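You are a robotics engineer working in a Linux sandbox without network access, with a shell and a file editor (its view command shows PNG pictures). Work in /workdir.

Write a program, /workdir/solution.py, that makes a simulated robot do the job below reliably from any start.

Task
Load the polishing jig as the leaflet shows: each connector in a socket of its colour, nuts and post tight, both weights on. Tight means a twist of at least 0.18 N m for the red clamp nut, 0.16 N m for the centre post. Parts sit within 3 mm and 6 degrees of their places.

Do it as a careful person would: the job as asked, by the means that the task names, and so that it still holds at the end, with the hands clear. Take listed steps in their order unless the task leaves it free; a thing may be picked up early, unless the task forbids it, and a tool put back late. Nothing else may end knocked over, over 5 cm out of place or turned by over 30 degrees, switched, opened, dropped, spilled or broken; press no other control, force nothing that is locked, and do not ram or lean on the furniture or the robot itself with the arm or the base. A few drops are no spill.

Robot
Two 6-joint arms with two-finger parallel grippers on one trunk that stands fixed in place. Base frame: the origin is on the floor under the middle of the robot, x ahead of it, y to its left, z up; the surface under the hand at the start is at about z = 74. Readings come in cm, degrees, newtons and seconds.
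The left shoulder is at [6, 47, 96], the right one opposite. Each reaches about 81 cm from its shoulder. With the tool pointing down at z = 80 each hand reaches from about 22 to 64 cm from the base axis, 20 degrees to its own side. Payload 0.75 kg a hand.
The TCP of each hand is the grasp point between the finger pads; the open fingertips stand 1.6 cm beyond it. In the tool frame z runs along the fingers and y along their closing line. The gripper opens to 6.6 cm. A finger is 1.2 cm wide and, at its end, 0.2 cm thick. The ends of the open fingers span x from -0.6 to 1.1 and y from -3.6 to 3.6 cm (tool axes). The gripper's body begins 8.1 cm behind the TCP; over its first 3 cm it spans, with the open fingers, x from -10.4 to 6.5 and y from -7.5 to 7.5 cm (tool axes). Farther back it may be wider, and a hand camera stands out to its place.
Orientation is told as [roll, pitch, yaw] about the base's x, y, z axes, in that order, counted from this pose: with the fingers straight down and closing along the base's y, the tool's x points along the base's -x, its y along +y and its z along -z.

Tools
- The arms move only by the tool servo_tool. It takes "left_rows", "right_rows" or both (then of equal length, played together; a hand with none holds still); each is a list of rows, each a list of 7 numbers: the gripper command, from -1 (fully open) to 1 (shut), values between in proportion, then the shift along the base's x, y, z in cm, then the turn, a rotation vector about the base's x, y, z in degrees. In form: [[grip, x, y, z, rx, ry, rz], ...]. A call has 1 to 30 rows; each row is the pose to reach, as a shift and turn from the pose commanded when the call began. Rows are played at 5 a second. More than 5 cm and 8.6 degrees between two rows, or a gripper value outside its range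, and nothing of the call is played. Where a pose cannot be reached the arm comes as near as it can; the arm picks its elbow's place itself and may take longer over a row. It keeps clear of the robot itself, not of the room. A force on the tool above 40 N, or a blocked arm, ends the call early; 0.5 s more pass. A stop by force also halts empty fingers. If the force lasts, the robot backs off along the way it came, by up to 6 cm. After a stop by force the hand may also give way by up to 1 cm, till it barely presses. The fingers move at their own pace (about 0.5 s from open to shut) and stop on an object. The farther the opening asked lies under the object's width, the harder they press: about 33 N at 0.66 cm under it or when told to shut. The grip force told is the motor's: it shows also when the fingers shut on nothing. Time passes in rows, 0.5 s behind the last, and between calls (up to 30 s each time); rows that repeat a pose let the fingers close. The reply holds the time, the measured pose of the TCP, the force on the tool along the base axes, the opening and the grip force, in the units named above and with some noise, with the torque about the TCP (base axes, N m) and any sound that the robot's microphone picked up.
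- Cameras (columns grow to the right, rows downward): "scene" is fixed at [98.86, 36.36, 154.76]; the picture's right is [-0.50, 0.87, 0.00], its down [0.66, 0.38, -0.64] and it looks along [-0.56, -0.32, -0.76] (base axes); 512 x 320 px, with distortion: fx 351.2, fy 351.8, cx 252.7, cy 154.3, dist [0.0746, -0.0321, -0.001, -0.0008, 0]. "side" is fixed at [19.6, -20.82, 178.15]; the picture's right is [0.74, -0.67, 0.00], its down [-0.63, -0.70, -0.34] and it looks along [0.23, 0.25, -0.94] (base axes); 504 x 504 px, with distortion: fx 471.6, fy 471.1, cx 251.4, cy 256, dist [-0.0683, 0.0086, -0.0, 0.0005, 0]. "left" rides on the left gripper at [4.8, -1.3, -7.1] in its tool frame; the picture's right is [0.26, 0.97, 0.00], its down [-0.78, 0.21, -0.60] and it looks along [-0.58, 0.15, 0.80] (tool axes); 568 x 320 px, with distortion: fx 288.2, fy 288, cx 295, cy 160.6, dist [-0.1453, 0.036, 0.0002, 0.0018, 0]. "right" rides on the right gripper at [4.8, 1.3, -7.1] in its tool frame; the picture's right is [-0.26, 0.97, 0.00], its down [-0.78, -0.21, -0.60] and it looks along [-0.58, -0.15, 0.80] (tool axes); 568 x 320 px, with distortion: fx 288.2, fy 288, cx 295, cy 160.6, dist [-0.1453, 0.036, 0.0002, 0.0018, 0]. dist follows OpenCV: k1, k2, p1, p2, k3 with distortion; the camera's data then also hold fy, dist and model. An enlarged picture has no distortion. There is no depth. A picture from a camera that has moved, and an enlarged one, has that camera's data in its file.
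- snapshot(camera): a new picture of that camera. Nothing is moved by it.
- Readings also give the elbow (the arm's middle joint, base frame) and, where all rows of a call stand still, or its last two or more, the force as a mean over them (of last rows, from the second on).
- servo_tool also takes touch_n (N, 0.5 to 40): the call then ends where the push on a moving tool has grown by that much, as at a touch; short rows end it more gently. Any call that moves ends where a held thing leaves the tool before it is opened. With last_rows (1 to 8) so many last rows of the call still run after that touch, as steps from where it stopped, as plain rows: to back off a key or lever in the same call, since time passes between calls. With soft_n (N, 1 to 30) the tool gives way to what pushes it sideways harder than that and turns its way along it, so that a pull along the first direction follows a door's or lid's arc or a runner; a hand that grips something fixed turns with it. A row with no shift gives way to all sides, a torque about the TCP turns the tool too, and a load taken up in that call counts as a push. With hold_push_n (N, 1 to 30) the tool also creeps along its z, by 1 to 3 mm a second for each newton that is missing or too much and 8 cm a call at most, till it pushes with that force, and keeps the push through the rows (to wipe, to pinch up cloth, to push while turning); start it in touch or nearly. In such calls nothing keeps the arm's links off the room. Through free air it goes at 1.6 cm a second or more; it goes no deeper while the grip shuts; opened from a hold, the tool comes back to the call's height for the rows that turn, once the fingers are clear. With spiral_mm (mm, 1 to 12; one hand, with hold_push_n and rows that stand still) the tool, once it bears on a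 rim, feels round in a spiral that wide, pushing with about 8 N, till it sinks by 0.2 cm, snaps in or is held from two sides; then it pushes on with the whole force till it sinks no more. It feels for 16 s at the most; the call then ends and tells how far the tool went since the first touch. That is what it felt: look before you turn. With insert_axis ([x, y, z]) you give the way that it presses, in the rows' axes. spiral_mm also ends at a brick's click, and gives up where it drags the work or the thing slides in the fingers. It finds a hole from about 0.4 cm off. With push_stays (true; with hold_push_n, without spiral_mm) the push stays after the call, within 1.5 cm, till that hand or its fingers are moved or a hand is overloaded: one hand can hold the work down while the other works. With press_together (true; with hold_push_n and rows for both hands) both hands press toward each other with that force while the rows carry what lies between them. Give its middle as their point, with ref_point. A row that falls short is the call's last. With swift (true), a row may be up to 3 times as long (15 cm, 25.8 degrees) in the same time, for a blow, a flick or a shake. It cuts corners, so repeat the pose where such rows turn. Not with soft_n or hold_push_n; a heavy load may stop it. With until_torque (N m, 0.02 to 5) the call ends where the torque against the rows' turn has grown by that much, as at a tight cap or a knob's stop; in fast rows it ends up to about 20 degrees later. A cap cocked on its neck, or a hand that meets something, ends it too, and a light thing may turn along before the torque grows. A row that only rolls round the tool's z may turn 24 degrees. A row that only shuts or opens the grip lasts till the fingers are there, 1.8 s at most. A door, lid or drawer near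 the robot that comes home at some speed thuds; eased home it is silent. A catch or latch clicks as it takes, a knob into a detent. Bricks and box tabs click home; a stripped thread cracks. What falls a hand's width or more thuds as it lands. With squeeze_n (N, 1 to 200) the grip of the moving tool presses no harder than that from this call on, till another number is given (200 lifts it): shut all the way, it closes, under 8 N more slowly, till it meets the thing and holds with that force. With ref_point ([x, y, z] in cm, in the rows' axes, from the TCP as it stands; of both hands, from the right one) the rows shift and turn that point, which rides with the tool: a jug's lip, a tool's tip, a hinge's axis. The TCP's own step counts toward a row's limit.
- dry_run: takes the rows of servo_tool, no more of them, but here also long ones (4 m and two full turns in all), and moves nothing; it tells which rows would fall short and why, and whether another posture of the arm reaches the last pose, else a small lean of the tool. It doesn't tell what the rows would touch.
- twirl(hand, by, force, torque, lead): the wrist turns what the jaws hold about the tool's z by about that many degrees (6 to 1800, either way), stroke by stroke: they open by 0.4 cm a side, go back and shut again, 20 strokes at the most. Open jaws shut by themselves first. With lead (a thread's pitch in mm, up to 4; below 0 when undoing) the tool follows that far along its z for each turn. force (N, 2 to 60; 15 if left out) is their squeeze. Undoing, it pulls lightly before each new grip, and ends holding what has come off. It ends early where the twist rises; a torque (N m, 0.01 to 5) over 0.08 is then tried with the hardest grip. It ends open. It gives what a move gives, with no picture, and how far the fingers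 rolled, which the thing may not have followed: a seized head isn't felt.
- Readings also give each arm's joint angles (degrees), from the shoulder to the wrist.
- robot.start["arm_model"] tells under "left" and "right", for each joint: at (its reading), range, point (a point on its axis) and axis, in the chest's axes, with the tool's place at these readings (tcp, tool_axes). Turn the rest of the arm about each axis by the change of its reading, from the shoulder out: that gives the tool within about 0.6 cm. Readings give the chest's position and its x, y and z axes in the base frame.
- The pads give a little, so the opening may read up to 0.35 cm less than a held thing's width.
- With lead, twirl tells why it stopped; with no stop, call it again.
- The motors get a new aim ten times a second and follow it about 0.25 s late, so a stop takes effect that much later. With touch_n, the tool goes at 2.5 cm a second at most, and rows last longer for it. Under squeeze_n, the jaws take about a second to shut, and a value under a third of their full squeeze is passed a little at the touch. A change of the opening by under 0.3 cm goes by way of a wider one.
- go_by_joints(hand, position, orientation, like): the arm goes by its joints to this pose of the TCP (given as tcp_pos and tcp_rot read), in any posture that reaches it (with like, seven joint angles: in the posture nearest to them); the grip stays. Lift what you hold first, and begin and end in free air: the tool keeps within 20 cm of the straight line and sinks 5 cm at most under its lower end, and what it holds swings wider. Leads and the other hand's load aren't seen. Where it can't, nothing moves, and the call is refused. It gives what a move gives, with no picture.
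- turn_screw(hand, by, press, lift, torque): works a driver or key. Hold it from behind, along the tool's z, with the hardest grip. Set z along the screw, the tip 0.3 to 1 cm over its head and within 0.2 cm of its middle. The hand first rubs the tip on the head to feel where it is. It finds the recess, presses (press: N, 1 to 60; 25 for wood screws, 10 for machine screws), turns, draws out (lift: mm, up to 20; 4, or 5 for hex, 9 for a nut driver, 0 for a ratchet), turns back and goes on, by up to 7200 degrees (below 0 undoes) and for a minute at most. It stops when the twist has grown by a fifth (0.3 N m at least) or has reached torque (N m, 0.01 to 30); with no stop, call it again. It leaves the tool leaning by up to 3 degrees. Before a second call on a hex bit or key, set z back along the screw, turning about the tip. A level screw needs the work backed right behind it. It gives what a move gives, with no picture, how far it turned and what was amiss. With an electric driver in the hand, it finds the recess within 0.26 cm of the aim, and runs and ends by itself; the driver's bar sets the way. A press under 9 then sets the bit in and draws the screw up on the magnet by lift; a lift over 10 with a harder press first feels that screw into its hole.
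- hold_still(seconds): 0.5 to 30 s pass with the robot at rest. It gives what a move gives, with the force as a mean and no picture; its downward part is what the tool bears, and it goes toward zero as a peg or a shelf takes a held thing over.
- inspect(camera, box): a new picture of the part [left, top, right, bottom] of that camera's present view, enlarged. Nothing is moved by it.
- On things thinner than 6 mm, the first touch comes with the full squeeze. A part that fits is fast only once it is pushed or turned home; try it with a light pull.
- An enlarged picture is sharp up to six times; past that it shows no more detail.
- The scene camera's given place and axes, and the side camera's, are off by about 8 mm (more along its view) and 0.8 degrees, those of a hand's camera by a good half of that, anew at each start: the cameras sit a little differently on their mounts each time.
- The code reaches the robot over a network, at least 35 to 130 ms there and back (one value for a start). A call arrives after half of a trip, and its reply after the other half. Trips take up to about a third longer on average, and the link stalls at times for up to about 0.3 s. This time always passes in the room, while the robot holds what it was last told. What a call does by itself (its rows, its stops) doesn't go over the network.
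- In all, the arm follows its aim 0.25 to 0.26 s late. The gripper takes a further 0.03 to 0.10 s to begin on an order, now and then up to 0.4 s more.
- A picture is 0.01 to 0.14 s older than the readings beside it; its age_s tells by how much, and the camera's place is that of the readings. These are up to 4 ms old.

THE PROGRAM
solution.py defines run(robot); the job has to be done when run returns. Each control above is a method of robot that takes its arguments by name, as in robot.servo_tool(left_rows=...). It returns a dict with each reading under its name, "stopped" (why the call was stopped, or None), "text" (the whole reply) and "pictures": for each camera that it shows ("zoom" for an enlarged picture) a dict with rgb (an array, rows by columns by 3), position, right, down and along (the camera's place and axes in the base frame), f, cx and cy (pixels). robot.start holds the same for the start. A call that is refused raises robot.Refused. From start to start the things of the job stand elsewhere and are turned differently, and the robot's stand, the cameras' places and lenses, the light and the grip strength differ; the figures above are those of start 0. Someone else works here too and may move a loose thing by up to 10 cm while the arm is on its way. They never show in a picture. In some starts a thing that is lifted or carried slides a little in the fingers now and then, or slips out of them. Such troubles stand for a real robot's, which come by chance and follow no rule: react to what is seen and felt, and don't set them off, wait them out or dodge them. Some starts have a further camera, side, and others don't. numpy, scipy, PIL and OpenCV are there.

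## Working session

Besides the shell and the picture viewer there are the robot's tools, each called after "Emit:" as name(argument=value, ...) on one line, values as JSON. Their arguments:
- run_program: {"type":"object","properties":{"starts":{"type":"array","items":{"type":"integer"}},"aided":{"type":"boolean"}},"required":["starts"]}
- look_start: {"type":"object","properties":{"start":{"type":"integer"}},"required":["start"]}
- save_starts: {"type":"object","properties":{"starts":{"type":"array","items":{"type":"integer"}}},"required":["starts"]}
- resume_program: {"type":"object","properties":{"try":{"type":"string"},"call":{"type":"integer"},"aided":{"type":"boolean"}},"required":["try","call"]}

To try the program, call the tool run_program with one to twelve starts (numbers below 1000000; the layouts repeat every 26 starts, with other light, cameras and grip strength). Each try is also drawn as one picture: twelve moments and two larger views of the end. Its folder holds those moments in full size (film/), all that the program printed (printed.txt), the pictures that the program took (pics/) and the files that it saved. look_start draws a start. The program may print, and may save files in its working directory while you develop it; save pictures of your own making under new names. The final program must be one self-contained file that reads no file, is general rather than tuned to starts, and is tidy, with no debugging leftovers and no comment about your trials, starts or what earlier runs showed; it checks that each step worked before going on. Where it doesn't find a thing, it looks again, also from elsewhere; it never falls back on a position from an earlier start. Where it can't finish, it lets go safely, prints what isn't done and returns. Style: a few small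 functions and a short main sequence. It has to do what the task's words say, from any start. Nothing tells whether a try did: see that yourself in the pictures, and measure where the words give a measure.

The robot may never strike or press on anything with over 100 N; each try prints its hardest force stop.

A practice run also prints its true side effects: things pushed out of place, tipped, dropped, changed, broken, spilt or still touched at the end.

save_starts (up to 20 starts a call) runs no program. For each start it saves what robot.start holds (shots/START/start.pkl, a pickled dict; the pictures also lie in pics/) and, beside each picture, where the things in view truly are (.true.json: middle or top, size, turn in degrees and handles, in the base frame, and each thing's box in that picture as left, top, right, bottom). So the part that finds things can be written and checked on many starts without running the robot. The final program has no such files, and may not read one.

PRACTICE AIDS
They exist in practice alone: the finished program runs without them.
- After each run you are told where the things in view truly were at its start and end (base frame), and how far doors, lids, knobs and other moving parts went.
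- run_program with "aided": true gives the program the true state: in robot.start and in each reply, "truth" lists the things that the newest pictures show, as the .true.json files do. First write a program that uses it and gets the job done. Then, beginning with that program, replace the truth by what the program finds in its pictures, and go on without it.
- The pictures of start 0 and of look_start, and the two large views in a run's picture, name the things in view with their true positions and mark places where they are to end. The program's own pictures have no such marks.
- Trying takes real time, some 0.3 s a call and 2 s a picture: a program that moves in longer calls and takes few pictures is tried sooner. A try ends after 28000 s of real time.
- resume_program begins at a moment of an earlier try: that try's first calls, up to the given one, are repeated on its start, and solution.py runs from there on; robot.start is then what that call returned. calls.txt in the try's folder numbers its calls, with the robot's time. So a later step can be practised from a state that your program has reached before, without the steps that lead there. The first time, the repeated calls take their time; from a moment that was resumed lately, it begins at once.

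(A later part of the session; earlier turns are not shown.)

```bash
cd /workdir; cat src/g_move.py src/h_survey.py
```

```text
# ---------------------------------------------------------------- moving

FINE = np.array([0.05, 0.05, 0.15, 1.2, 1.2, 1.5])
ROUTES = sorted(product((0, 2, 4, 7, 10, 14, 19), (0, 12, 25, 40)), key=lambda route: route[0] + 0.3 * route[1])


def eased(count):
    s = np.linspace(0, 1, count + 1)[1:]
    return s * s * (3 - 2 * s)


def ramp(start, end, pace):
    return start + np.outer(eased(int(np.abs(end - start).max() / pace) + 2), end - start)


def leeway(hand, joints, things):
    """How far the hand and its load stay from everything along a path of joint angles."""
    tools = hand.true.tool(joints)
    others = [thing for thing in things if thing is not hand.held]
    bodies = [(piece.shape, tools @ inv(hand.tool) @ piece.T) for piece in hand.body()]
    return min(np.minimum(clearance(shape, poses, others), height_of(shape, poses)).min() - 0.5 * (shape is hand.palm)
               for shape, poses in bodies)


def travel(hand, goal, things):
    """Go through free air to a tool pose, lifted and drawn in as far as the things on the way ask."""
    start, end, found = hand.joints, hand.true.joints(goal), []
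    if np.abs(end - start).max() < 1:
        return
    need = min(1.5, leeway(hand, np.array([start, end]), things) + 0.5)
    for lift, draw in ROUTES:
        up, back = np.array([0, -lift, 0, 0, 0, 0]), np.array([0, -0.6, 1, 0, 0, 0]) * draw
        stops = [start, start + up, start + up + back, end + up + back, end + up, end]
        legs = [ramp(a, b, 4) for a, b in zip(stops, stops[1:]) if np.abs(b - a).max() > 0]
        found.append((leeway(hand, np.concatenate(legs[1:-1] if lift else legs), things), legs))
        if found[-1][0] >= need:
            break
    free, legs = max(found, key=lambda route: route[0])
    if free < 0:
        raise Trouble("the way is blocked")
    hand.follow(np.concatenate(legs))


def glide(hand, goal, pace=1.0):
    """Go straight to a tool pose, so many cm a row."""
    start = hand.tool
    step = gap(goal, start)
    path = np.array([nudge(start, s * step) for s in eased(int(max(norm(step[:3]) / pace, norm(step[3:]) / 4)) + 2)])
    hand.follow(hand.true.joints(path))


def settle(hand, goal, point, slack=FINE):
    """Trim till a point that rides with the tool is where the goal puts it."""
    for _ in range(6):
        if norm(gap(hand.tool @ point, goal @ point) / slack) < 1.6 or not hand.trim(goal, point, slack):
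            break


def set_jaws(hand, opening):
    hand.grip = float(np.clip(1 - 2 * opening / OPEN, -1, 1))
    hand.play([hand.aim] * 2)


def parking(hand):
    return pose((34, -46 * hand.side, 102)) @ DOWN


def park(hands, things):
    for hand in hands:
        if norm(gap(hand.tool, parking(hand))[:3]) > 3:
            travel(hand, parking(hand), things)


def outlook(hand, target, things, turn, slant, far, roll=0, floor=TABLE):
    """A free pose in reach from which the camera sees a target, so many degrees round from the shoulder's side."""
    outward = unit((target - hand.true.foot[:3, 3]) * (1, 1, 0))
    T = spin(2, heading_of(outward) + turn) @ spin(1, -slant) @ DOWN @ spin(2, roll)
    T[:3, 3] = target - carry(T @ hand.mount, (0, -0.2 * far, far))
    T[2, 3] = max(T[2, 3], floor)
    for _ in range(25):
        if hand.true.room(T) < 3:
            T = pose(-outward) @ T
        elif leeway(hand, hand.true.joints(T[None]), things) < 2:
            T = raised(T, 1)
        else:
            return T
    return None


# ---------------------------------------------------------------- finding things on the table

LOOKOUTS = [(25, 20, 30), (40, 10, -30), (30, 45, 75), (45, 25, -15), (25, 55, 75), (40, 30, -30), (25, 5, -15)]
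TURNS = (0, 22, -22)

# What gives a thing away: its kind, a patch's tint, length and width, the height on the thing's axis where
# the patch's middle lies, and the ways it may rest (heading from the patch's long side, tilt, roll).
FLAT = [(0, 0, 0)]
SIGNS = [("jig", "white", (9.5, 16), (8, 15), 0, FLAT),
         ("rack", "white", (11, 15), (7.5, 11), 0.6, FLAT),
         ("nut rest", "white", (15, 18.5), (4, 7), 0.6, FLAT),
         ("post rest", "white", (4.3, 6.3), (4, 6), 0.6, FLAT),
         ("weight", "gold", (3.9, 6), (3.3, 5.5), 1.2, FLAT),
         ("nut", "red", (1.9, 5.5), (1.3, 3.6), 2, [*FLAT, (0, 180, 0), *product(range(0, 360, 60), [75], [0])]),
         ("bar", "black", (4.5, 7.5), (0.8, 3.4), 0.4, [*FLAT, (90, 90, 90)]),
         ("post", "white", (2, 4.2), (1.7, 3.6), 7.7, FLAT),
         ("post", "odd", (7, 14), (0.8, 4), 5.8, [(0, 85, 0), (180, 85, 0)]),
         ("post", "odd", (5, 25), (1.2, 5), 0, FLAT),
         *[(colour, colour, (0.7, 3.8), (0.5, 1.8), 1.3, [*product((0, 45, 90, 135), [0], [0]),
                                                          *product((0, 180), [90], (0, 90))]) for colour in PLASTIC]]


def tints(rgb):
    """Masks of a picture's colours, with the green mat as the measure of brightness and cast."""
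    rgb = cv2.GaussianBlur(rgb, (0, 0), 0.7)
    hue, saturation, value = cv2.split(cv2.cvtColor(rgb, cv2.COLOR_RGB2HSV))
    green = (np.abs(hue - 150) < 17) & (saturation > 0.35) & (value > 0.15)
    mat = np.median(rgb[green], axis=0) if green.mean() > 0.02 else GREEN
    hue, saturation, value = cv2.split(cv2.cvtColor((rgb / mat * GREEN / GREEN[1]).astype(np.float32), cv2.COLOR_RGB2HSV))
    vivid, yellow = (saturation > 0.42) & (value > 0.3), (np.abs(hue - 48) < 22) & (value > 0.55)
    return {"red": vivid & (np.abs(hue - 180) > 160), "blue": vivid & (np.abs(hue - 232) < 22),
            "teal": vivid & (np.abs(hue - 186) < 17), "black": (value < 0.55) & (saturation * value < 0.17),
            "gold": yellow & (saturation > 0.25), "beige": yellow & (saturation > 0.14),
            "white": (saturation < 0.25) & (value > 0.85), "odd": ~green | (np.abs(value - 1) > 0.25)}


def disc(radius):
    return cv2.getStructuringElement(cv2.MORPH_ELLIPSE, (2 * radius + 1,) * 2)


def grown(mask, radius):
    return cv2.dilate(mask.astype(np.uint8), disc(radius)) > 0


class Overview:
    """A wide picture in which the known things are set apart from the new."""

    def __init__(self, eye, things, points=None):
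        self.eye, self.view = eye, eye.view(points)
        self.tints = tints(self.view.rgb)
        self.grid = np.dstack(np.meshgrid(*map(np.arange, self.view.size)))
        self.hidden = grown(self.expect(eye.body()[:1])[1], 6)
        self.hidden[[0, -1]] = self.hidden[:, [0, -1]] = True
        self.explain(things)

    def expect(self, things):
        """The picture that these things would give, and where they would be in it."""
        coarse = self.grid[::2, ::2]
        _, colour, which = render(self.view, things, coarse.reshape(-1, 2) + 0.5)
        layers = np.c_[colour, which >= 0].astype(np.float32).reshape(*coarse.shape[:2], 4)
        layers = cv2.resize(layers, self.view.size.tolist(), interpolation=cv2.INTER_NEAREST)
        return layers[..., :3], layers[..., 3] > 0

    def explain(self, things):
        """Keep, of each tint, what the known things do not account for."""
        colour, _ = self.expect(things)
        anything = np.isnan(colour[..., 0]) | self.expect([t for t in things if t.kind in ("leaflet", "stand")])[1]
        known = tints(np.nan_to_num(colour))
        self.new = {tint: mask & ~grown(known[tint] | anything, 4) for tint, mask in self.tints.items()}

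    def patches(self, tint, level, smooth):
        """Whole patches of a tint as they would lie at a level: outline, pose of the middle, length and width."""
        filled = np.zeros(self.hidden.shape, np.uint8)
        outlines = lambda mask: cv2.findContours(mask, cv2.RETR_EXTERNAL, cv2.CHAIN_APPROX_NONE)[0]
        cv2.drawContours(filled, outlines((self.new[tint] & ~self.hidden).astype(np.uint8)), -1, 1, -1)
        rim = grown(self.hidden, 1)
        for outline in outlines(cv2.morphologyEx(filled, cv2.MORPH_OPEN, disc(smooth))):
            pixels = outline[:, 0]
            (x, y), (a, b), angle = cv2.minAreaRect(self.view.on_level(pixels, level)[:, :2].astype(np.float32))
            if 21 < x < 82 and abs(y) < 58 and rim[pixels[:, 1], pixels[:, 0]].mean() < 0.12:
                yield outline, pose((x, y, level)) @ spin(2, angle + 90 * (b > a)), max(a, b), min(a, b)

    def leaflets(self):
        """Poses of the leaflet, from the lower edge of a large white patch and either end of it."""
        table = self.view.on_level(self.grid, TABLE)
        sheet = self.new["white"] & ~self.hidden & (table[..., 0] < 85) & (np.abs(table[..., 1]) < 45)
        for outline in cv2.findContours(sheet.astype(np.uint8), cv2.RETR_EXTERNAL, cv2.CHAIN_APPROX_NONE)[0]:
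            points = table[outline[:, 0, 1], outline[:, 0, 0], :2].astype(np.float32)
            if cv2.contourArea(points) > 170:
                corners = cv2.approxPolyDP(cv2.convexHull(points), 0.7, True)[:, 0]
                sides = [(a, b) for a, b in zip(corners, np.roll(corners, -1, axis=0)) if a[1] - b[1] > 10]
                if sides:
                    a, b = min(sides, key=lambda side: abs(side[0][0] - side[1][0]) / (side[0][1] - side[1][1]))
                    turn = spin(2, heading_of(a - b) - 90)
                    yield [pose((*end, TABLE)) @ turn @ pose((0, y, 0)) for end, y in ((a, -21), (b, 21))]

    def guesses(self, kind):
        """For each patch that might be a thing of that kind, the poses it could have."""
        if kind == "leaflet":
            yield from self.leaflets()
        for _, tint, lengths, widths, height, rests in (sign for sign in SIGNS if sign[0] == kind):
            marks = [spin(2, a) @ spin(1, b) @ spin(2, c) @ pose(-UP * height) for a, b, c in rests]
            levels = [-height_of(SHAPES[kind], mark) for mark in marks]
            for outline, T, length, width in self.patches(tint, levels[0], 4 if tint == "white" else 1):
                if lengths[0] < length < lengths[1] and widths[0] < width < widths[1]:
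                    if kind == "jig":
                        T = self.toward_blue(outline, T)
                    elif height == 0:
                        T = T @ pose((np.sign(carry(inv(T), self.view.T[:3, 3])[0]) * (length / 2 - 1), 0, 0))
                    if T is not None:
                        yield [self.slid(T, level - levels[0]) @ mark for mark, level in zip(marks, levels)]

    def toward_blue(self, outline, T):
        """The pose of the jig's plate with this outline, turned to its blue sockets."""
        inside = cv2.fillConvexPoly(np.zeros(self.hidden.shape, np.uint8), cv2.convexHull(outline), 1)
        blue = self.view.on_level(self.grid[self.tints["blue"] & grown(inside, 4)], PLATE_TOP + 0.8)
        if len(blue) < 20 or self.tints["black"][grown(inside, 6) & (inside == 0)].mean() < 0.4:
            return None
        (x, y), _ = cv2.minEnclosingCircle(self.view.on_level(outline[:, 0], PLATE_TOP)[:, :2].astype(np.float32))
        return pose((x, y, PLATE_TOP)) @ spin(2, heading_of((blue.min(axis=0) + blue.max(axis=0)) / 2 - (x, y, 0)))

    def slid(self, T, height):
        """T moved along the line of sight till it is so much higher."""
        ray = self.view.T[:3, 3] - T[:3, 3]
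        return pose(ray * height / ray[2]) @ T

    def rested(self, shape, T, things):
        """T moved along the line of sight till the shape rests on the table or on what lies there."""
        T = self.slid(T, -height_of(shape, T))
        poses = np.array([self.slid(T, height) for height in np.arange(0, 3.5, 0.1)])
        points = carry(poses, shape.skin)
        free = np.all([thing.shape.clearance(carry(inv(thing.T), points)).min(axis=1) > -0.09
                       for thing in things if thing.kind in ("jig", "rack", "nut rest", "post rest")] + [poses[:, 3, 3]], axis=0)
        return poses[free.argmax()]

    def identify(self, kind, guesses, things):
        """The fit of a thing of that kind to a close picture, if one of the guesses leads to a good one."""
        eye, shape, loose = self.eye, SHAPES[kind], kind in GRIPS
        guesses = [self.rested(shape, T, things) if loose else T for T in guesses]
        view = eye.view(np.concatenate([carry(T, shape.edges[:, :3]) for T in guesses]), 1.2)
        unsure = eye.unsure(guesses[0]).diagonal()
        ray = gap(self.slid(guesses[0], 1), guesses[0])
        doubt = spread(0.35, 0.35, 0.02, 0, 0, 5) + np.outer(ray, ray) * (unsure[2] + 0.04) + np.diag(unsure * (0, 0, 0, 1, 1, 0))
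        others = eye.body()[:1] + things
        fits = [find([view], shape, T, doubt, others, loose=spread(0.2, 0.2, 0, 12, 12, 15) if loose else None) for T in guesses]
        fit = max(fits, key=lambda fit: fit.score * fit.count ** 0.25)
        if fit.score < (0.68 if loose else 0.55) or fit.count < 60:
            return None
        if loose:
            fit.T = self.rested(shape, fit.T, things)
        return fit


def connectors_in(rack, hand, things):
    """The connectors that stand in a rack, each known by the colour that shows where its body should be."""
    view = hand.view(carry(rack.T, rack.shape.skin), 3)
    masks, found = tints(view.rgb), []
    dummies = [Thing(SHAPES["blue"], rack.T @ holder) for holder in HOLDERS]
    pixels = np.dstack(np.meshgrid(*(np.arange(0, n, 2) for n in view.size))).reshape(-1, 2)
    _, colour, which = render(view, [*dummies, rack, *hand.body()[:1]], pixels)
    for k, dummy in enumerate(dummies):
        x, y = pixels[(which == k) & ~np.isnan(colour[:, 0])].T
        shares = {name: masks["gold" if name == "beige" else name][y, x].sum() for name in PLASTIC}
        name = max(shares, key=shares.get)
        if shares[name] > 0.2 * len(x):
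            found.append(Thing(SHAPES[name], dummy.T, name, rack))
    return found


def lookouts(hand, things, turn):
    """Take a hand from one high place to the next, turned so far from its usual heading, and give the overviews."""
    set_jaws(hand, OPEN)
    for x, y, heading in LOOKOUTS:
        travel(hand, pose((x, -y * hand.side, 106)) @ spin(2, (heading + turn) * hand.side) @ DOWN, things)
        yield Overview(hand, things)


def overviews(hands, things):
    """Wide pictures by both hands and by the onlooker, in rounds that differ."""
    for turn in TURNS:
        for hand in hands:
            yield from lookouts(hand, things, turn)
            park([hand], things)
        for x, y in product((38, 62), (-34, 0, 34)):
            yield Overview(hands[0].onlooker, things, rectangle(34, 44, TABLE) + (x, y, 0))


def survey(hands, things, wanted):
    """Look over the table till it holds the wanted number of things of each kind."""
    missing = lambda: [kind for kind in wanted if sum(thing.kind == kind for thing in things) < wanted[kind]]
    for overview in overviews(hands, things) if missing() else ():
        for kind in wanted:
            sought = lambda: kind in missing() and (overview.eye in hands or kind in GRIPS)
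            for guesses in list(overview.guesses(kind)) if sought() else ():
                fit = overview.identify(kind, guesses, things) if sought() else None
                if fit and all(norm(gap(fit.T, other.T)[:3]) > 1.5 for other in things if other.kind == kind):
                    things.append(Thing(SHAPES[kind], fit.T, kind))
                    if kind == "rack":
                        things += connectors_in(things[-1], overview.eye, things)
                    overview.explain(things)
        if not missing():
            break
    park(hands, things)


# ---------------------------------------------------------------- teaching the arms their errors

HIGH_LOOKS = [(0, 15, 30, 0), (-45, 15, 30, 0), (0, 15, 28, -35), (0, 15, 28, 35), (45, 20, 30, 0)]
LOW_LOOKS = [(0, 25, 19, 0), (-50, 25, 19, 0), (-25, 15, 18, -30), (25, 15, 18, 30), (55, 25, 19, 0), (20, 45, 19, 0)]


def study(hand, jig, things, looks, floor):
    """Look at the jig from several sides, learning from each look."""
    for turn, slant, far, roll in looks:
        goal = outlook(hand, jig.T[:3, 3], things, turn * hand.side, slant, far, roll, floor)
        if goal is not None:
            travel(hand, goal, things)
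            fit = hand.sight(jig, hand.unsure(jig.T), things, spread(0.5, 0.5, 0.5, 1, 1, 1))
            if fit.score > 0.75 and fit.count > 200:
                hand.learn(fit, jig)
    travel(hand, parking(hand), things)


def first_sight(hand):
    """Find the camera's mount, and then the jig as the untaught arm sees it."""
    mounted = False
    for turn in TURNS:
        for overview in lookouts(hand, [STAND], turn):
            if not mounted and hand.find_mount():
                mounted, overview = True, Overview(hand, [STAND])
            for guesses in overview.guesses("jig") if mounted else ():
                fit = overview.identify("jig", guesses, [])
                if fit and fit.score > 0.8:
                    return fit
    raise Trouble("the jig was not found")


def find_jig(hands):
    """Find the jig and teach both arms on it, so that they agree on where things are."""
    jig = None
    for hand in hands:
        fit = first_sight(hand)
        jig = jig or Thing(SHAPES["jig"], pose((*fit.T[:2, 3], PLATE_TOP)) @ spin(2, heading_of(fit.T[:, 0])), "jig")
        hand.learn(fit, jig)
        study(hand, jig, [STAND, jig], HIGH_LOOKS, TABLE + 17)
        if len(hand.lessons) < 4:
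            raise Trouble("the jig was not seen well")
        if hand is hands[0]:
            x, y, _, _, _, turn = hand.true.errors[14:]
            jig.T = hand.told.foot @ spin(2, -turn) @ pose((-x, -y, 0)) @ inv(hand.told.foot) @ jig.T
            hand.refit(jig)
    return jig
```

```bash
cd /workdir; cat src/i_skills.py src/j_main.py
```

```text
# ---------------------------------------------------------------- taking and leaving parts

PLAY = spread(0.12, 0.12, 0.08, 0.2, 0.2, 0.6)
SLID = spread(0.3, 0.3, 0.03, 0.5, 0.5, 3)
KNOCKED = spread(0.5, 0.5, 0.2, 8, 8, 10)


def locate(hand, part, things):
    """Correct a loose part's pose from a new picture, first that of the rack if it stands in one."""
    rack = part.base
    if rack and not hand.spot(rack, hand.unsure(rack.T) + SLID, things):
        raise Trouble("the rack is not where it was")
    doubt = spread(0.08, 0.08, 0.03, 0.5, 0.5, 2) if rack else hand.unsure(part.T) + SLID
    if not hand.spot(part, doubt, things, None if rack else KNOCKED):
        raise Trouble("the part is not where it was")


def pick(hand, part, grip, things):
    """Take a part with that grasp. Tells False if it lies so differently that another grasp may be needed."""
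    grips, planned = GRIPS[part.kind], part.T
    grasp = lambda: tools_for(part, part.T)[grip]
    hand.width = grips.widths[grip[0]]
    set_jaws(hand, gape(grips.spans[grip[0]]))
    travel(hand, grasp() @ BACK, things)
    locate(hand, part, things)
    if norm(gap(part.T, planned) / (0.8, 0.8, 0.8, 8, 8, 8)) > 1:
        return False
    glide(hand, grasp() @ pose((0, 0, -2.5)))
    if not hand.spot(part, spread(0.05, 0.05, 0.02, 0.3, 0.3, 1), things):
        raise Trouble("the part is not where it was")
    glide(hand, grasp(), 0.6)
    settle(hand, grasp(), pose(TIP))
    set_jaws(hand, 0)
    part.T = part.T @ spin(2, grips.skews[grip[0]])
    hand.take(part)
    glide(hand, raised(hand.tool, 3), 0.6)
    hand.feel(things)
    return True


def let_go(hand):
    """Open the fingers round the load."""
    hand.held.T, hand.held = hand.tool @ hand.hold, None
    set_jaws(hand, gape(hand.width))


def set_down(hand, end, things):
    """Leave the load on the table at that pose."""
    part, goal = hand.held, lambda height: raised(end @ inv(hand.hold), height)
    travel(hand, goal(3), things)
    hand.feel(things)
    glide(hand, goal(0.5), 0.6)
    settle(hand, goal(0.4), hand.hold)
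    hand.tap(1.2)
    let_go(hand)
    glide(hand, hand.tool @ BACK)
    if not hand.spot(part, SLID, things, KNOCKED):
        raise Trouble("it did not stay where it was put")
    part.cleared = True


# ---------------------------------------------------------------- fitting parts to the jig

PECKS = [np.zeros(3)] * 3 + [carry(spin(2, 137.5 * k), (0.055 * np.sqrt(k), 0, 0)) for k in range(1, 15)]


class Seat(Thing):
    """Where a part belongs, how far above that it first meets the jig, and whether it is screwed down."""

    def __init__(self, name, kind, jig, local, entry):
        super().__init__(SHAPES[kind], jig.T @ local, kind, jig)
        self.name, self.entry, self.threaded, self.part = name, entry, kind in ("nut", "post"), None


def seats_of(jig):
    """All seats, in the leaflet's order."""
    stations = STATIONS.items()
    return [*(Seat(f"a {c} connector", c, jig, at @ socket, 1.1) for c, at in stations for socket in SOCKETS),
            *(Seat(f"the bar on the {c} connectors", "bar", jig, raised(at, 2.46), 2.14) for c, at in stations),
            *(Seat(f"the nut at the {c} connectors", "nut", jig, raised(at, 3.26), 0.6) for c, at in stations),
            Seat("the centre post", "post", jig, np.eye(4), 0.6),
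            Seat("the lower weight", "weight", jig, pose(UP * 7.68), 3.92),
            Seat("the upper weight", "weight", jig, pose(UP * 9.08), 2.52)]


def sight_jig(hand, jig, things, doubt=None):
    """Correct the jig's pose to where this hand sees it. Tells whether enough of it was in view."""
    fit = hand.sight(jig, PLAY + hand.unsure(jig.T) if doubt is None else doubt, things)
    if fit.score > 0.7 and fit.count > 120:
        jig.T = fit.T
    return fit.score > 0.7 and fit.count > 120


def approach(hand, goal, jig, things):
    """Come to a tool pose over the jig by way of one, further back, from which the jig is seen."""
    behind = -unit((goal() @ hand.mount)[:3, 2] * (1, 1, 0))
    marks = carry(jig.T, jig.shape.edges[::10, :3])
    for far in range(3, 24, 2):
        T = pose(behind * far + UP * 1.5) @ goal()
        if hand.true.room(T) > 2 and hand.camera.shows(marks, T @ hand.mount) > 0.8 \
                and leeway(hand, hand.true.joints(T[None]), things) > 0.8:
            travel(hand, T, things)
            sight_jig(hand, jig, things)
            break
    travel(hand, goal(), things)
    sight_jig(hand, jig, things, PLAY / 3)


def peck(hand, goal):
    """Hover with the load just over where the goal puts it, and come down lightly."""
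    drift = hand.drift()
    over = pose(drift * 0.2 / drift[2]) @ goal
    glide(hand, raised(over, 0.1), 0.6)
    settle(hand, over, hand.hold)
    hand.tap(0.65)


def sink(hand, goal):
    """Press the load down toward a goal till it stays. Tells how far above the goal that is."""
    above = lambda: gap(hand.tool @ hand.hold, goal @ hand.hold)[2]
    stalls = 0
    while stalls < 2:
        height = above()
        hand.trim(raised(goal, max(height - 0.35 - 0.25 * stalls, -0.3 - 0.2 * stalls)), hand.hold, FINE, pressing=True)
        stalls = stalls + 1 if height - above() < 0.1 else 0
    return above()


def miss_of(hand, seat, things):
    """How far beside and how high above its seat the load is seen."""
    hand.feel(things, seat.base)
    miss = gap(hand.tool @ hand.hold, seat.T)
    return norm(miss[:2]), miss[2]


def slides_home(hand, seat, things):
    """Press a load home if it has entered. Tells whether it is home."""
    return miss_of(hand, seat, things)[1] < seat.entry - 0.15 and sink(hand, seat.T @ inv(hand.hold)) < 0.3


def catches(hand, seat, things):
    """Turn a load onto its thread if it stands on the stud. Tells whether it stays there; if not, it is turned free."""
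    on_stud = lambda: np.all(np.less(miss_of(hand, seat, things), (0.2, seat.entry + 0.1)))
    turned = 45 * on_stud()
    if turned:
        orbit(hand, hand.held, raised(hand.tool, -0.08), -turned, 4)
        if on_stud():
            return True
    orbit(hand, hand.held, hand.tool, turned + 15, 4)
    return False


def insert(hand, seat, things):
    """Peck round the seat till the load goes on, and leave it there."""
    jig, part = seat.base, hand.held
    goal = lambda height=seat.entry + 0.9: raised(seat.T @ inv(hand.hold), height)
    approach(hand, goal, jig, things)
    for aside in PECKS:
        hand.feel(things, jig)
        if hand.true.room(goal()) < 0.5:
            break
        peck(hand, pose(aside) @ goal(seat.entry))
        if (catches if seat.threaded else slides_home)(hand, seat, things):
            let_go(hand)
            part.rest_on(jig)
            seat.part = part
            return glide(hand, hand.tool @ BACK)
        glide(hand, raised(hand.tool, 0.7), 0.6)
    raise Trouble("it would not go on")


def gauge(hand, seat, things):
    """How high a seat's part stands over it; None if the part is not seen upright there."""
    part = seat.part
    sight_jig(hand, seat.base, things, PLAY)
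    part.T = raised(seat.T, gap(part.T, seat.T)[2])
    views = hand.onlooker.views(seat.base, carry(part.T, part.shape.edges[:, :3]), hand.body() + things)
    fit = hand.sight(part, spread(0.04, 0.04, 0.3, 1.5, 1.5, 2), things, views=views)
    if fit.score < 0.55 or fit.count < 30 or tilt_of(inv(seat.T) @ fit.T) > 5:
        return None
    part.T = raised(seat.T, gap(fit.T, seat.T)[2])
    return gap(fit.T, seat.T)[2]


def stands(hand, seat, things, highest):
    """Whether a seat's part is seen on it, at most so high, with looks from elsewhere if the first leaves doubt."""
    seen = False
    for turn in (None, -40, 40, 0):
        if turn is not None:
            goal = outlook(hand, seat.T[:3, 3], things, turn, 20, 20)
            if goal is None:
                continue
            travel(hand, goal, things)
        height = gauge(hand, seat, things)
        seen = seen or height is not None
        if height is not None and -0.25 < height < highest:
            return True
    if not (seen and seat.threaded):
        seat.part = None
    return False


# ---------------------------------------------------------------- screwing

LOADED, TIGHT = 0.24, 0.34


def widest_arc(hands, seat, things):
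    """Hand and slant for the longest clockwise stroke on a seat's part, and the azimuths where it starts and ends."""
    others, arcs = [thing for thing in things if thing is not seat.part], []
    for hand in hands:
        costs = grasp_costs(hand, seat.part, pose(seat.T[:3, 3]), others)
        worst = np.maximum.accumulate([np.roll(costs, k, axis=0) for k in range(10)])
        worth = np.where(worst < 7, 15 * np.arange(10)[:, None, None] - 4 * worst, -np.inf)
        steps, azimuth, slant = np.unravel_index(worth.argmax(), worth.shape)
        arcs.append((worth.max(), hand, slant, AZIMUTHS[azimuth], AZIMUTHS[azimuth] - 15 * steps))
    worth, *arc = max(arcs, key=lambda arc: arc[0])
    if worth < 0:
        raise Trouble("no room to turn it")
    return arc


def orbit(hand, part, start, angle, pace=6):
    """Turn the tool from a pose about the upright through a part. Tells the twist that it then reads."""
    centre = pose(part.T[:3, 3])
    turns = spin(2, np.linspace(0, angle, int(abs(angle) / pace) + 2)[1:])
    hand.follow(hand.true.joints(centre @ turns @ inv(centre) @ start))
    return hand.reply[hand.name + "_torque"][2]


def stroke(hand, part, grasp, first, last, step):
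    """Grip a part and turn it clockwise in steps, till it is tight or the arc ends. Tells the twists on the way."""
    settle(hand, grasp(first), pose(TIP), FINE * 2)
    set_jaws(hand, 0)
    if not hand.holds():
        raise Trouble("the fingers missed it")
    twists, azimuth = [0.0], first
    while azimuth > last and twists[-1] < TIGHT:
        twists.append(orbit(hand, part, grasp(azimuth), -step))
        azimuth -= step
    set_jaws(hand, gape(hand.width))
    part.T = raised(part.T, (azimuth - first) / 3600)
    orbit(hand, part, grasp(azimuth), first - azimuth, 7)
    return twists


def screw(hand, seat, slant, first, last, things):
    """Turn a seat's part down its thread, in small steps near the end, till two strokes running find it tight."""
    part, tight = seat.part, 0
    grasp = lambda azimuth: pose(part.T[:3, 3]) @ spin(2, azimuth) @ GRIPS[part.kind].poses[0, slant]
    hand.width = GRIPS[part.kind].widths[0]
    set_jaws(hand, gape(hand.width))
    approach(hand, lambda: grasp(first) @ BACK, seat.base, things)
    glide(hand, grasp(first), 0.8)
    for turned in range(0, 3300, first - last):
        if turned % 450 < first - last:
            height = gauge(hand, seat, things)
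            if height is not None and height > max(seat.entry + 0.15 - turned / 3600, 0.25):
                raise Trouble("it does not go down its thread")
        near = tight or gap(part.T, seat.T)[2] < 0.09
        twists = stroke(hand, part, grasp, first, last, 15 if near else first - last)
        tight = tight + 1 if max(twists) > TIGHT or min(twists[1:]) > LOADED else 0
        if tight == 2:
            return glide(hand, hand.tool @ BACK)
    raise Trouble("it did not get tight")


def fasten(hands, hand, seat, things):
    """Screw a seat's part down if it is threaded, and make sure that it sits there."""
    if seat.threaded:
        if not stands(hand, seat, things, seat.entry + 0.2):
            raise Trouble("it is not on its thread")
        hand, *arc = widest_arc(hands, seat, things)
        park([other for other in hands if other is not hand], things)
        screw(hand, seat, *arc, things)
    if not stands(hand, seat, things, 0.22):
        raise Trouble("it does not sit right")
    seat.part.T = seat.T


# ---------------------------------------------------------------- the job

WANTED = {"leaflet": 1, "rack": 1, "nut rest": 1, "post rest": 1, "weight": 2, "nut": 3, "bar": 3, "post": 1,
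          **dict.fromkeys(PLASTIC, 2)}


def clearing_leg(hands, seats, things):
    """A leg that takes a part out of the way, if one has to be: the hand, grasp, end and part."""
    loose = [part for part in things if part.kind in GRIPS and not part.base and not part.cleared]
    for part in sorted(loose, key=lambda part: -part.shape.high[2]):
        if in_the_way(hands, part, seats, things):
            cost, *leg = plan(hands, part, next(seat for seat in seats if seat.kind == part.kind), things, (1, 3))
            if np.isfinite(cost):
                return *leg, part
        part.cleared = True
    return None


def next_leg(hands, seat, things):
    """The next leg of the part that is easiest to bring to a seat: the hand, grasp, end and part."""
    parts = [part for part in things if part.kind == seat.kind and part.base is not seat.base]
    if not parts:
        raise Trouble("no such part was found")
    legs = [(*plan(hands, part, seat, things, (0, 0)), part) for part in parts]
    if min(leg[0] for leg in legs) > DETOUR + 3:
        legs = [(*plan(hands, part, seat, things), part) for part in parts]
    cost, *leg = min(legs, key=lambda leg: leg[0])
    if not np.isfinite(cost):
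        raise Trouble("no way to reach it")
    return leg


def clear_off(hands, things):
    """Put down what the hands hold, and take them out of the way."""
    for hand in hands:
        with suppress(Trouble):
            if hand.held and hand.holds():
                glide(hand, raised(hand.tool, 6))
                hand.swing(hand.joints)
                set_down(hand, nearest_stopover(hand, things), things)
        hand.held = None
        with suppress(Trouble):
            if hand.tool[2, 3] < TABLE + 20:
                set_jaws(hand, gape(hand.width))
                glide(hand, hand.tool @ BACK)
        with suppress(Trouble):
            park([hand], things)
        with suppress(Trouble):
            hand.swing(hand.told.joints(parking(hand)))


def recover(hands, part, things):
    """Clear off, forget where a part was, along with its rack if it stood in one, and look for it anew."""
    clear_off(hands, things)
    wanted = {kind: count if kind in GRIPS else sum(thing.kind == kind for thing in things)
              for kind, count in WANTED.items()}
    if part:
        gone = part.base if part.base and part.base.kind == "rack" else part
        things[:] = [thing for thing in things if gone not in (thing, thing.base)]
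    with suppress(Trouble):
        survey(hands, things, wanted)


def fill(hands, seats, things):
    """Bring a part to the first of the open seats and fasten it, by as many legs and tries as it takes."""
    hand, seat = hands[0], seats[0]
    for _ in range(12):
        part = seat.part
        try:
            if not part:
                hand, grip, end, part = clearing_leg(hands, seats, things) or next_leg(hands, seat, things)
                park([other for other in hands if other is not hand], things)
                if not pick(hand, part, grip, things):
                    continue
                if norm(gap(end, seat.T)[:3]) > 0.1:
                    set_down(hand, end, things)
                    continue
                seat.T = end
                insert(hand, seat, things)
            return fasten(hands, hand, seat, things)
        except Trouble as trouble:
            print(f"Trouble with {seat.name}: {trouble}.")
            recover(hands, None if seat.part else part, things)
    raise Trouble("it did not work in several tries")


def get_ready(hands, things):
    """Find the jig and all other things, and teach the arms. Tells the jig."""
    for hand in hands:
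        hand.swing(hand.told.joints(parking(hand)))
    jig = find_jig(hands)
    things.append(jig)
    hands[0].onlooker.views(jig, jig.T[None, :3, 3], things)
    for wanted in ({"leaflet": 1}, {"rack": 1}, WANTED):
        survey(hands, things, wanted)
    for hand in hands:
        study(hand, jig, things, LOW_LOOKS, TABLE)
    return jig


def run(robot):
    onlooker = Onlooker(robot)
    hands, things, seats = [Hand(robot, name, onlooker) for name in ("left", "right")], [STAND], []
    try:
        seats = seats_of(get_ready(hands, things))
        while seats:
            fill(hands, seats, things)
            seats.pop(0)
        print("The jig is loaded.")
    except Trouble as trouble:
        print(f"Stopped: {trouble}. Not done: {', '.join(seat.name for seat in seats) or 'the whole job'}.")
    clear_off(hands, things)
```

```bash
cd /workdir; cat dev/hook.py dev/x2.py dev/x3.py dev/mock.py dev/env.py dev/show.py dev/calls.py mk.sh; cat /tmp/bash_jobs.1000/c5f9f727ea69/stdout; ls tmp | head -80; wc tmp/m0.txt tmp/m1.txt
```

```text
import pickle,time,os
np.set_printoptions(precision=2, suppress=True, linewidth=200)
LOG=[];PICS=[]
_print=print; _TR=open('trace.txt','w',buffering=1)
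def print(*a):
    _print(*a,file=_TR)
    if str(a[0]).startswith(('Trouble','Stopped','The jig','cpu')): _print(f'c{len(LOG)}',*a)
class Spy:
    def __init__(s,r): s.r=r; s.start=r.start; s.Refused=r.Refused; s.n=0
    def __getattr__(s,k):
        f=getattr(s.r,k)
        def g(**kw):
            o=f(**kw); s.n+=1
            LOG.append(dict(call=k,kw=kw,o={a:b for a,b in o.items() if a!='pictures'}))
            return o
        return g
def dump(**kw): pickle.dump(dict(log=LOG,pics=PICS,**kw),open('log.pkl','wb'))
def drawn(view,shape,T,others,label):
    im=(255*view.rgb**.8).astype(np.uint8); e=Edges(view,shape,T,others)
    if len(e.pixels)>2:
        e.seek(2)
        for u,ok in zip(e.pixels,e.found(np.zeros(6))):
            cv2.circle(im,tuple((u*16).round().astype(int).tolist()),10,(255,255,0) if ok else (255,0,255),-1,cv2.LINE_AA,4)
    cv2.putText(im,label,(4,14),0,.5,(255,255,255),1); return im
def note(views,shape,guess,doubt,others,f):
    raw=lambda v: dict(raw=cv2.imencode('.png',(v.rgb*255).round().astype(np.uint8))[1],T=v.T,f=v.f,centre=v.centre)
    PICS.append(dict(views=[raw(v) for v in views],guess=guess,doubt=doubt,shape=name_of(shape),others=[(name_of(t.shape),t.T) for t in others],fit=f.T,score=f.score,count=f.count,log=len(LOG)))
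    print(f'    #{len(PICS)-1} c{len(LOG)} {name_of(shape)}{"*"*len(views)} {f.score:.2f}/{f.count}',gap(f.T,guess))
_find=find; DEPTH=[0]
def find(views,shape,guess,doubt,others=(),*a,**k):
    DEPTH[0]+=1; f=_find(views,shape,guess,doubt,others,*a,**k); DEPTH[0]-=1
    if not DEPTH[0]: note(views,shape,guess,doubt,others,f)
    return f
def snap(v,**k):
    PICS.append(dict(views=[dict(raw=cv2.imencode('.png',(v.rgb*255).round().astype(np.uint8))[1],T=v.T,f=v.f,centre=v.centre)],log=len(LOG),**k))

def name_of(shape):
    for k,v in {**SHAPES,'stand':STAND.shape}.items():
        if v is shape: return k
    if len(shape.firsts)==4 and shape.low[2]<-20: return 'palm%d'%(1 if shape.skin[shape.skin[:,0]>6,1].mean()>0 else -1)
    return round(2*np.abs(shape.skin[np.abs(shape.skin[:,2]-TIP[2])<.02,1]).min(),2) if (np.abs(shape.skin[:,2]-TIP[2])<.02).any() else None

_ov=Overview.__init__
def _ovi(s,hand):
    _ov(s,hand); snap(s.view,shape='overview',tool=hand.tool,opening=hand.opening,side=hand.side); print(f'  #{len(PICS)-1} overview',hand.name,hand.tool[:3,3])
Overview.__init__=_ovi
START={}
KIND={'clamp bar':'bar','red clamp nut':'nut','centre post':'post','ring weight':'weight','blue stub connector':'blue','teal stub connector':'teal','beige stub connector':'beige','connector rack':'rack'}
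run1=run
def run(robot):
    t=time.process_time()
    try: run1(Spy(robot))
    finally: dump(); print('cpu',round(time.process_time()-t),'pics',len(PICS))
def outside(robot,cam,P,half):
    c=Camera(type('R',(),dict(start=START or robot.start)),cam); c.robot=robot; r=c.take(c.T,np.array([P],float),half); snap(View(r))
def save(name,hands,things):
    pickle.dump(dict(n=len(LOG),on={k:v for k,v in hands[0].onlooker.__dict__.items() if k!='robot'},hands=[{k:v for k,v in h.__dict__.items() if k in("width",'aim','joints','opening','grip','heading','lags','doubt','mount','told_mount','hold','mounts','lessons')}|dict(errors=h.true.errors,held=things.index(h.held) if h.held else None,camera={k:v for k,v in h.camera.__dict__.items() if k!='robot'}) for h in hands],things=[(t.kind,t.T,things.index(t.base) if t.base else None) for t in things]),open(f'state_{name}.pkl','wb')); print('CHECKPOINT',name,len(LOG))
def restore(robot,path):
    START.update(pickle.load(open('/workdir/shots/%d/start.pkl'%(int(path.split('start')[1].split('/')[0])%26),'rb')))
    d=pickle.load(open(path,'rb')); hands=[]; on=Onlooker.__new__(Onlooker); on.__dict__.update(d['on']); on.robot=robot
    things=[STAND if k=='stand' else Thing(SHAPES[k],T,k) for k,T,b in d['things']]
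    for t,(k,T,b) in zip(things,d['things']):
        if b is not None: t.rest_on(things[b])
    for name,v in zip(('left','right'),d['hands']):
        h=Hand.__new__(Hand); h.robot,h.name,h.side=robot,name,1 if name=='right' else -1
        h.told,h.true,h.palm=Linkage(h.side),Linkage(h.side,v.pop('errors')),palm_shape(h.side)
        h.camera=Camera.__new__(Camera); h.camera.__dict__.update(v.pop('camera')); h.camera.robot=robot; h.onlooker=on
        h.__dict__.update(v); h.held=None if h.held is None else things[h.held]; hands.append(h)
    return hands,things
import inspect as _insp
def trace(name,show=lambda *a,**k:''):
    f=globals()[name]
    def g(*a,**k):
        t=time.process_time(); print(f'> {name} c{len(LOG)}',show(*a,**k))
        r=f(*a,**k)
        return r
    globals()[name]=g
def after(name,show):
    f=globals()[name]
    def g(*a,**k):
        r=f(*a,**k); print(f'  < {name} c{len(LOG)}',show(r,*a,**k)); return r
    globals()[name]=g
trace('pick',lambda h,p,g,t:f'{h.name} {p.kind} az{AZIMUTHS[g[0]]} sl{SLANTS[g[1]]} {p.T[:3,3]} tilt {tilt_of(p.T):.0f}')
trace('insert',lambda h,s,t:f'{s.name} az{heading_of(h.tool[:,2]):.0f}')
trace('set_down',lambda h,e,t:f'{e[:3,3]} tilt {tilt_of(e):.0f}'); trace('survey',lambda h,t,w:[k for k in w if sum(x.kind==k for x in t)<w[k]])
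after('peck',lambda r,h,g:f'{gap(h.tool@h.hold,g@h.hold)}')
after('sink',lambda r,h,g:f'{gap(h.tool@h.hold,g@h.hold)}')
after('gauge',lambda r,*a:r if r is None else round(r,2))
after('widest_arc',lambda r,*a:(r[0].name,SLANTS[r[1]],r[2],r[3]))
after('next_leg',lambda r,*a:f'cpu {time.process_time():.0f}')
_orbit=orbit
def orbit(hand,part,start,angle,*a):
    r=_orbit(hand,part,start,angle,*a)
    if angle<0: print(f'  orbit c{len(LOG)} to {heading_of(hand.tool[:,2]):.0f}',np.array(hand.reply[hand.name+'_torque']),hand.opening)
    return r
_fill=fill; DONE=[]
def fill(hands,seat,things):
    print(f'== {seat.name} c{len(LOG)}'); _fill(hands,seat,things); DONE.append(seat.name); save(f's{len(DONE)}',hands,things)
_ready=get_ready
def get_ready(hands,things):
    j=_ready(hands,things); save('survey',hands,things); return j
def resume(robot,path,first):
    hands,things=restore(robot,path); jig=next(t for t in things if t.kind=='jig'); DONE.extend([0]*first)
    for h in hands: h.__dict__.setdefault('width',0)
    for seat in seats_of(jig)[first:]: fill(hands,seat,things)
    clear_off(hands,things)
exec(open('/workdir/dev/env.py').read())
from ranges import truth as _truth
JIGS=[(51,2),(51,2),(51,7),(56,2),(51,-8),(51,2),(51,-3),(51,-8),(51,2),(51,-8),(51,2),(51,-8),(56,7),(56,-3),(51,2),(56,-8),(51,-8),(56,-3),(51,-3),(51,2),(51,2),(51,-8),(51,-3),(56,2),(56,-3),(51,2)]
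KIND={'clamp bar':'bar','red clamp nut':'nut','centre post':'post','ring weight':'weight','blue stub connector':'blue','teal stub connector':'teal','beige stub connector':'beige'}
def layout(s):
    jx,jy=JIGS[s]; jig=Thing(SHAPES['jig'],pose((jx,jy,PLATE_TOP)),'jig'); mk=lambda k,x,y,a=0:Thing(SHAPES[k],pose((x,y,TABLE))@spin(2,a),k)
    th=[STAND,jig,mk('leaflet',jx+16,0),mk('nut rest',jx-6.5,jy-23.5,90),mk('post rest',jx+1.5,jy-16.5)]; seen=[]
    for t in _truth(s):
        if t['name'] in KIND and all(norm(np.array(t['centre'])-c)>.5 for c in seen):
            seen.append(np.array(t['centre'])); k=KIND[t['name']]; sh=SHAPES[k]
            th.append(Thing(sh,pose(t['centre'])@spin(2,t['yaw'])@spin(1,t['tilt'])@pose(-(sh.low+sh.high)/2),k))
    C=[t for t in th if t.kind in PLASTIC]; rack=mk('rack',*np.mean([c.T[:2,3] for c in C],0),heading_of(C[0].T[:,0])); th.append(rack)
    for c in C: c.rest_on(rack)
    return th,jig
OUT=[]
class H(Hand):
    def __init__(s,side):
        s.side=side; s.name='LR'[side>0]; s.true=s.told=Linkage(side); s.palm=palm_shape(side); s.joints=s.true.joints(parking(s)); s.opening=OPEN; s.held=None; s.hold=np.eye(4); s.width=0; s.shut=False
        s.mount=pose((4.8,1.3*side,-7.1)); s.mount[:3,:3]=Rotation.from_matrix(np.c_[(-.26*side,.97,0),(-.78,-.21*side,-.6),(-.58,-.15*side,.8)]).as_matrix()
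        s.camera=Camera.__new__(Camera); s.camera.lens=np.array([[288.,0,295],[0,288,160],[0,0,1]]); s.camera.dist=np.zeros(5); s.camera.size=np.array([568,320]); s.target=None
    def follow(s,path):
        path=np.array(path); r=np.minimum(path-RANGES[:,0],RANGES[:,1]-path).min()
        fn=sys._getframe(2).f_code.co_name
        if r<-.5: OUT.append(f'[limit{r:.0f} {fn}]')
        others=[t for t in TH if t is not s.held and t is not s.target]; tools=s.true.tool(path)
        for nm,sh in (('f',jaws(round(s.opening,2))),('p',s.palm)):
            c=clearance(sh,tools,others).min()
            if c<0: OUT.append(f'[{nm}{c:.1f} {fn} {min(others,key=lambda t:clearance(sh,tools,[t]).min()).kind}]')
        s.joints=path[-1]
    def swing(s,j): s.joints=j
    def spot(s,thing,*a): return True
    def feel(s,*a): s.held.T=s.tool@s.hold
    def holds(s): return True
    def unsure(s,T): return SLID
    def tap(s,d): pass
def set_jaws(h,o): h.opening=o if o else h.width
def settle(h,goal,*a): h.follow([h.true.joints(goal)])
def sight_jig(*a): return True
def gauge(h,seat,th): seat.part.T=seat.T; return 0
def slides_home(h,seat,th): settle(h,seat.T@inv(h.hold)); return True
def miss_of(h,seat,th): h.feel(); return 0,0
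def orbit(hand,part,start,angle,pace=6):
    c=pose(part.T[:3,3]); hand.follow(hand.true.joints(c@spin(2,np.linspace(0,angle,8))@inv(c)@start)); return .4 if abs(angle)<16 and pace==6 and 0 else 0
def screw(hand,seat,slant,first,last,things):
    part=seat.part; hand.target=part; grasp=lambda azimuth: pose(part.T[:3,3])@spin(2,azimuth)@GRIPS[part.kind].poses[0,slant]
    OUT.append(f'~{hand.name}{first-last}'); set_jaws(hand,gape(GRIPS[part.kind].widths[0])); approach(hand,lambda:grasp(first)@BACK,seat.base,things); glide(hand,grasp(first)); orbit(hand,part,grasp(first),last-first); orbit(hand,part,grasp(last),first-last); glide(hand,hand.tool@BACK)
_pick,_sd,_leg,_cl=pick,set_down,next_leg,clearing_leg
def clearing_leg(hands,seats,things):
    r=_cl(hands,seats,things)
    if r: OUT.append('!'); return next_leg(hands,seats[0],things,r)
def next_leg(hands,seat,things,r=None):
    h,g,E,p=r=r or _leg(hands,seat,things); o=[t for t in things if t is not p]
    OUT.append(f"{p.kind[:2]}:{h.name}{SLANTS[g[1]]}{'s'*(abs(GRIPS[p.kind].skews[g[0]])//15)}/{grasp_costs(h,p,p.T,o)[g]:.0f}+{grasp_costs(h,p,E,o)[GRIPS[p.kind].square[g[0]],g[1]]:.0f}"+('>' if E[2,3]<PLATE_TOP-.1 or norm(gap(E,seat.T)[:3])>.1 else '')); h.target=p; h.width=GRIPS[p.kind].widths[g[0]]; return r
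def set_down(h,E,th):
    p=h.held; _sd(h,E,th); p.T=resting(p,carry(E,GRIPS[p.kind].point),heading_of(E[:,2]),GRIPS[p.kind].lying) if tilt_of(E)>95 else E
def recover(*a): raise Trouble('x')
_p=print
def print(*a): OUT.append(' '.join(map(str,a)))
if __name__=='__main__':
  for s in eval(sys.argv[1]):
    TH,jig=layout(s); hands=[H(-1),H(1)]; OUT.clear(); t0=time.process_time()
    SE=seats_of(jig)
    for k,seat in enumerate(SE):
        try: fill(hands,SE[k:],TH)
        except Trouble:
            p=next(t for t in TH if t.kind==seat.kind and t.base is not jig) if not seat.part else seat.part
            p.rest_on(jig); p.T=seat.T
            for h in hands: h.held=None; h.joints=h.true.joints(parking(h))
    _p(s,JIGS[s],*OUT,f'cpu {time.process_time()-t0:.0f}',flush=True)
import sys,pickle,time,glob,os; sys.path.insert(0,'/workdir/dev'); sys.path.insert(0,'/workdir'); from mont import mont
if os.path.exists("/workdir/tmp/m.png"): os.remove("/workdir/tmp/m.png")
for f in sorted(glob.glob('/workdir/src/*.py'))+['/workdir/dev/viz.py']: exec(compile(open(f).read(),f,'exec'))
np.set_printoptions(precision=2, suppress=True, linewidth=200)
RUNS={}
def log(run):
    if run not in RUNS: RUNS[run]=pickle.load(open(f'/workdir/runs/{run}/log.pkl','rb'))
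    return RUNS[run]
PALMS={'palm1':palm_shape(1),'palm-1':palm_shape(-1)}
def named(n): return jaws(float(n)) if not isinstance(n,str) else SHAPES.get(n) or PALMS.get(n) or STAND.shape
def load(run,i):
    p=dict(log(run)['pics'][i]); p['views']=[View(dict(rgb=cv2.imdecode(v['raw'],1),f=v['f'],cx=v['centre'][0],cy=v['centre'][1]),v['T']) for v in p.get('views',[p])]
    p['others']=[Thing(named(n),T,n) for n,T in p.get('others',[]) if n is not None]
    return type('P',(),p)
exec('def drawn('+open('/workdir/dev/hook.py').read().split('def drawn(')[1].split('def note(')[0])
exec(open('/workdir/dev/env.py').read())
ims=[]; args=sys.argv[1:]; cols=int(args.pop()) if args[-1].isdigit() else 4
for run,idx in zip(args[::2],args[1::2]):
    for i in eval(idx):
        p=load(run,i)
        for v in p.views:
            if hasattr(p,'fit'): im=drawn(v,named(p.shape),p.fit,p.others,f'{i} c{p.log} {p.score:.2f}/{p.count}')
            else: im=(255*v.rgb**.8).astype(np.uint8); cv2.putText(im,f'{i} c{p.log}',(4,14),0,.5,(255,255,255),1)
            ims.append(im)
w=min(568,1500//cols); mont(ims,cols,'/workdir/tmp/m.png',(w,int(w*.63)))
exec(open('/workdir/dev/env.py').read())
run,a,b=sys.argv[1],int(sys.argv[2]),int(sys.argv[3]); L=log(run)['log']
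def rd(o,n):
    T=pose(o[n+'_tcp_pos']); T[:3,:3]=Rotation.from_euler('xyz',o[n+'_tcp_rot'],degrees=True).as_matrix(); return T@DOWN
aim={}
for i,c in enumerate(L[:b]):
    kw,o=c['kw'],c['o']
    if c['call']=='go_by_joints':
        T=pose(kw['position']); T[:3,:3]=Rotation.from_euler('xyz',kw['orientation'],degrees=True).as_matrix(); aim[kw['hand']]=T@DOWN
    for n in('left','right'):
        if n+'_rows' in kw:
            r=np.array(kw[n+'_rows']); aim[n]=nudge(aim[n],r[-1,1:]) if not o['stopped'] else rd(o,n); K=Linkage(1 if n=='right' else -1); q=K.joints(rd(o,n))
            if i+1>=a: print(i+1,n[0],len(r),f'{o["time_s"]:.1f} g{r[-1,0]:.1f}',np.array(o[n+'_tcp_pos']),'q',q.round(2),'lead',K.joints(aim[n])-q,'F',np.round(o[n+'_ft_force']).astype(int),o[n+'_opening'],(o['stopped'] or '')[:60],*[l for l in o['text'].split('\n') if ':' not in l or 'short' in l])
    if i+1>=a and c['call']=='inspect': print(i+1,'pic')
#!/bin/bash
cat src/*.py dev/hook.py "$@" > solution.py; python3 -m py_compile solution.py
a.png
a.py
an.py
b.png
b.py
c.png
c.py
err.pkl
fr.py
fr2.py
m0.txt
m1.txt
m2.png
o1
p.png
sets.pkl
sheet0.png
sheet18.png
sheet9.png
src_v1
src_v2
src_v3
t1.py
t2.py
t3.py
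t4.py
t5.py
t6.py
t7.py
  10  262 2237 tmp/m0.txt
  10  292 2470 tmp/m1.txt
  20  554 4707 total
```

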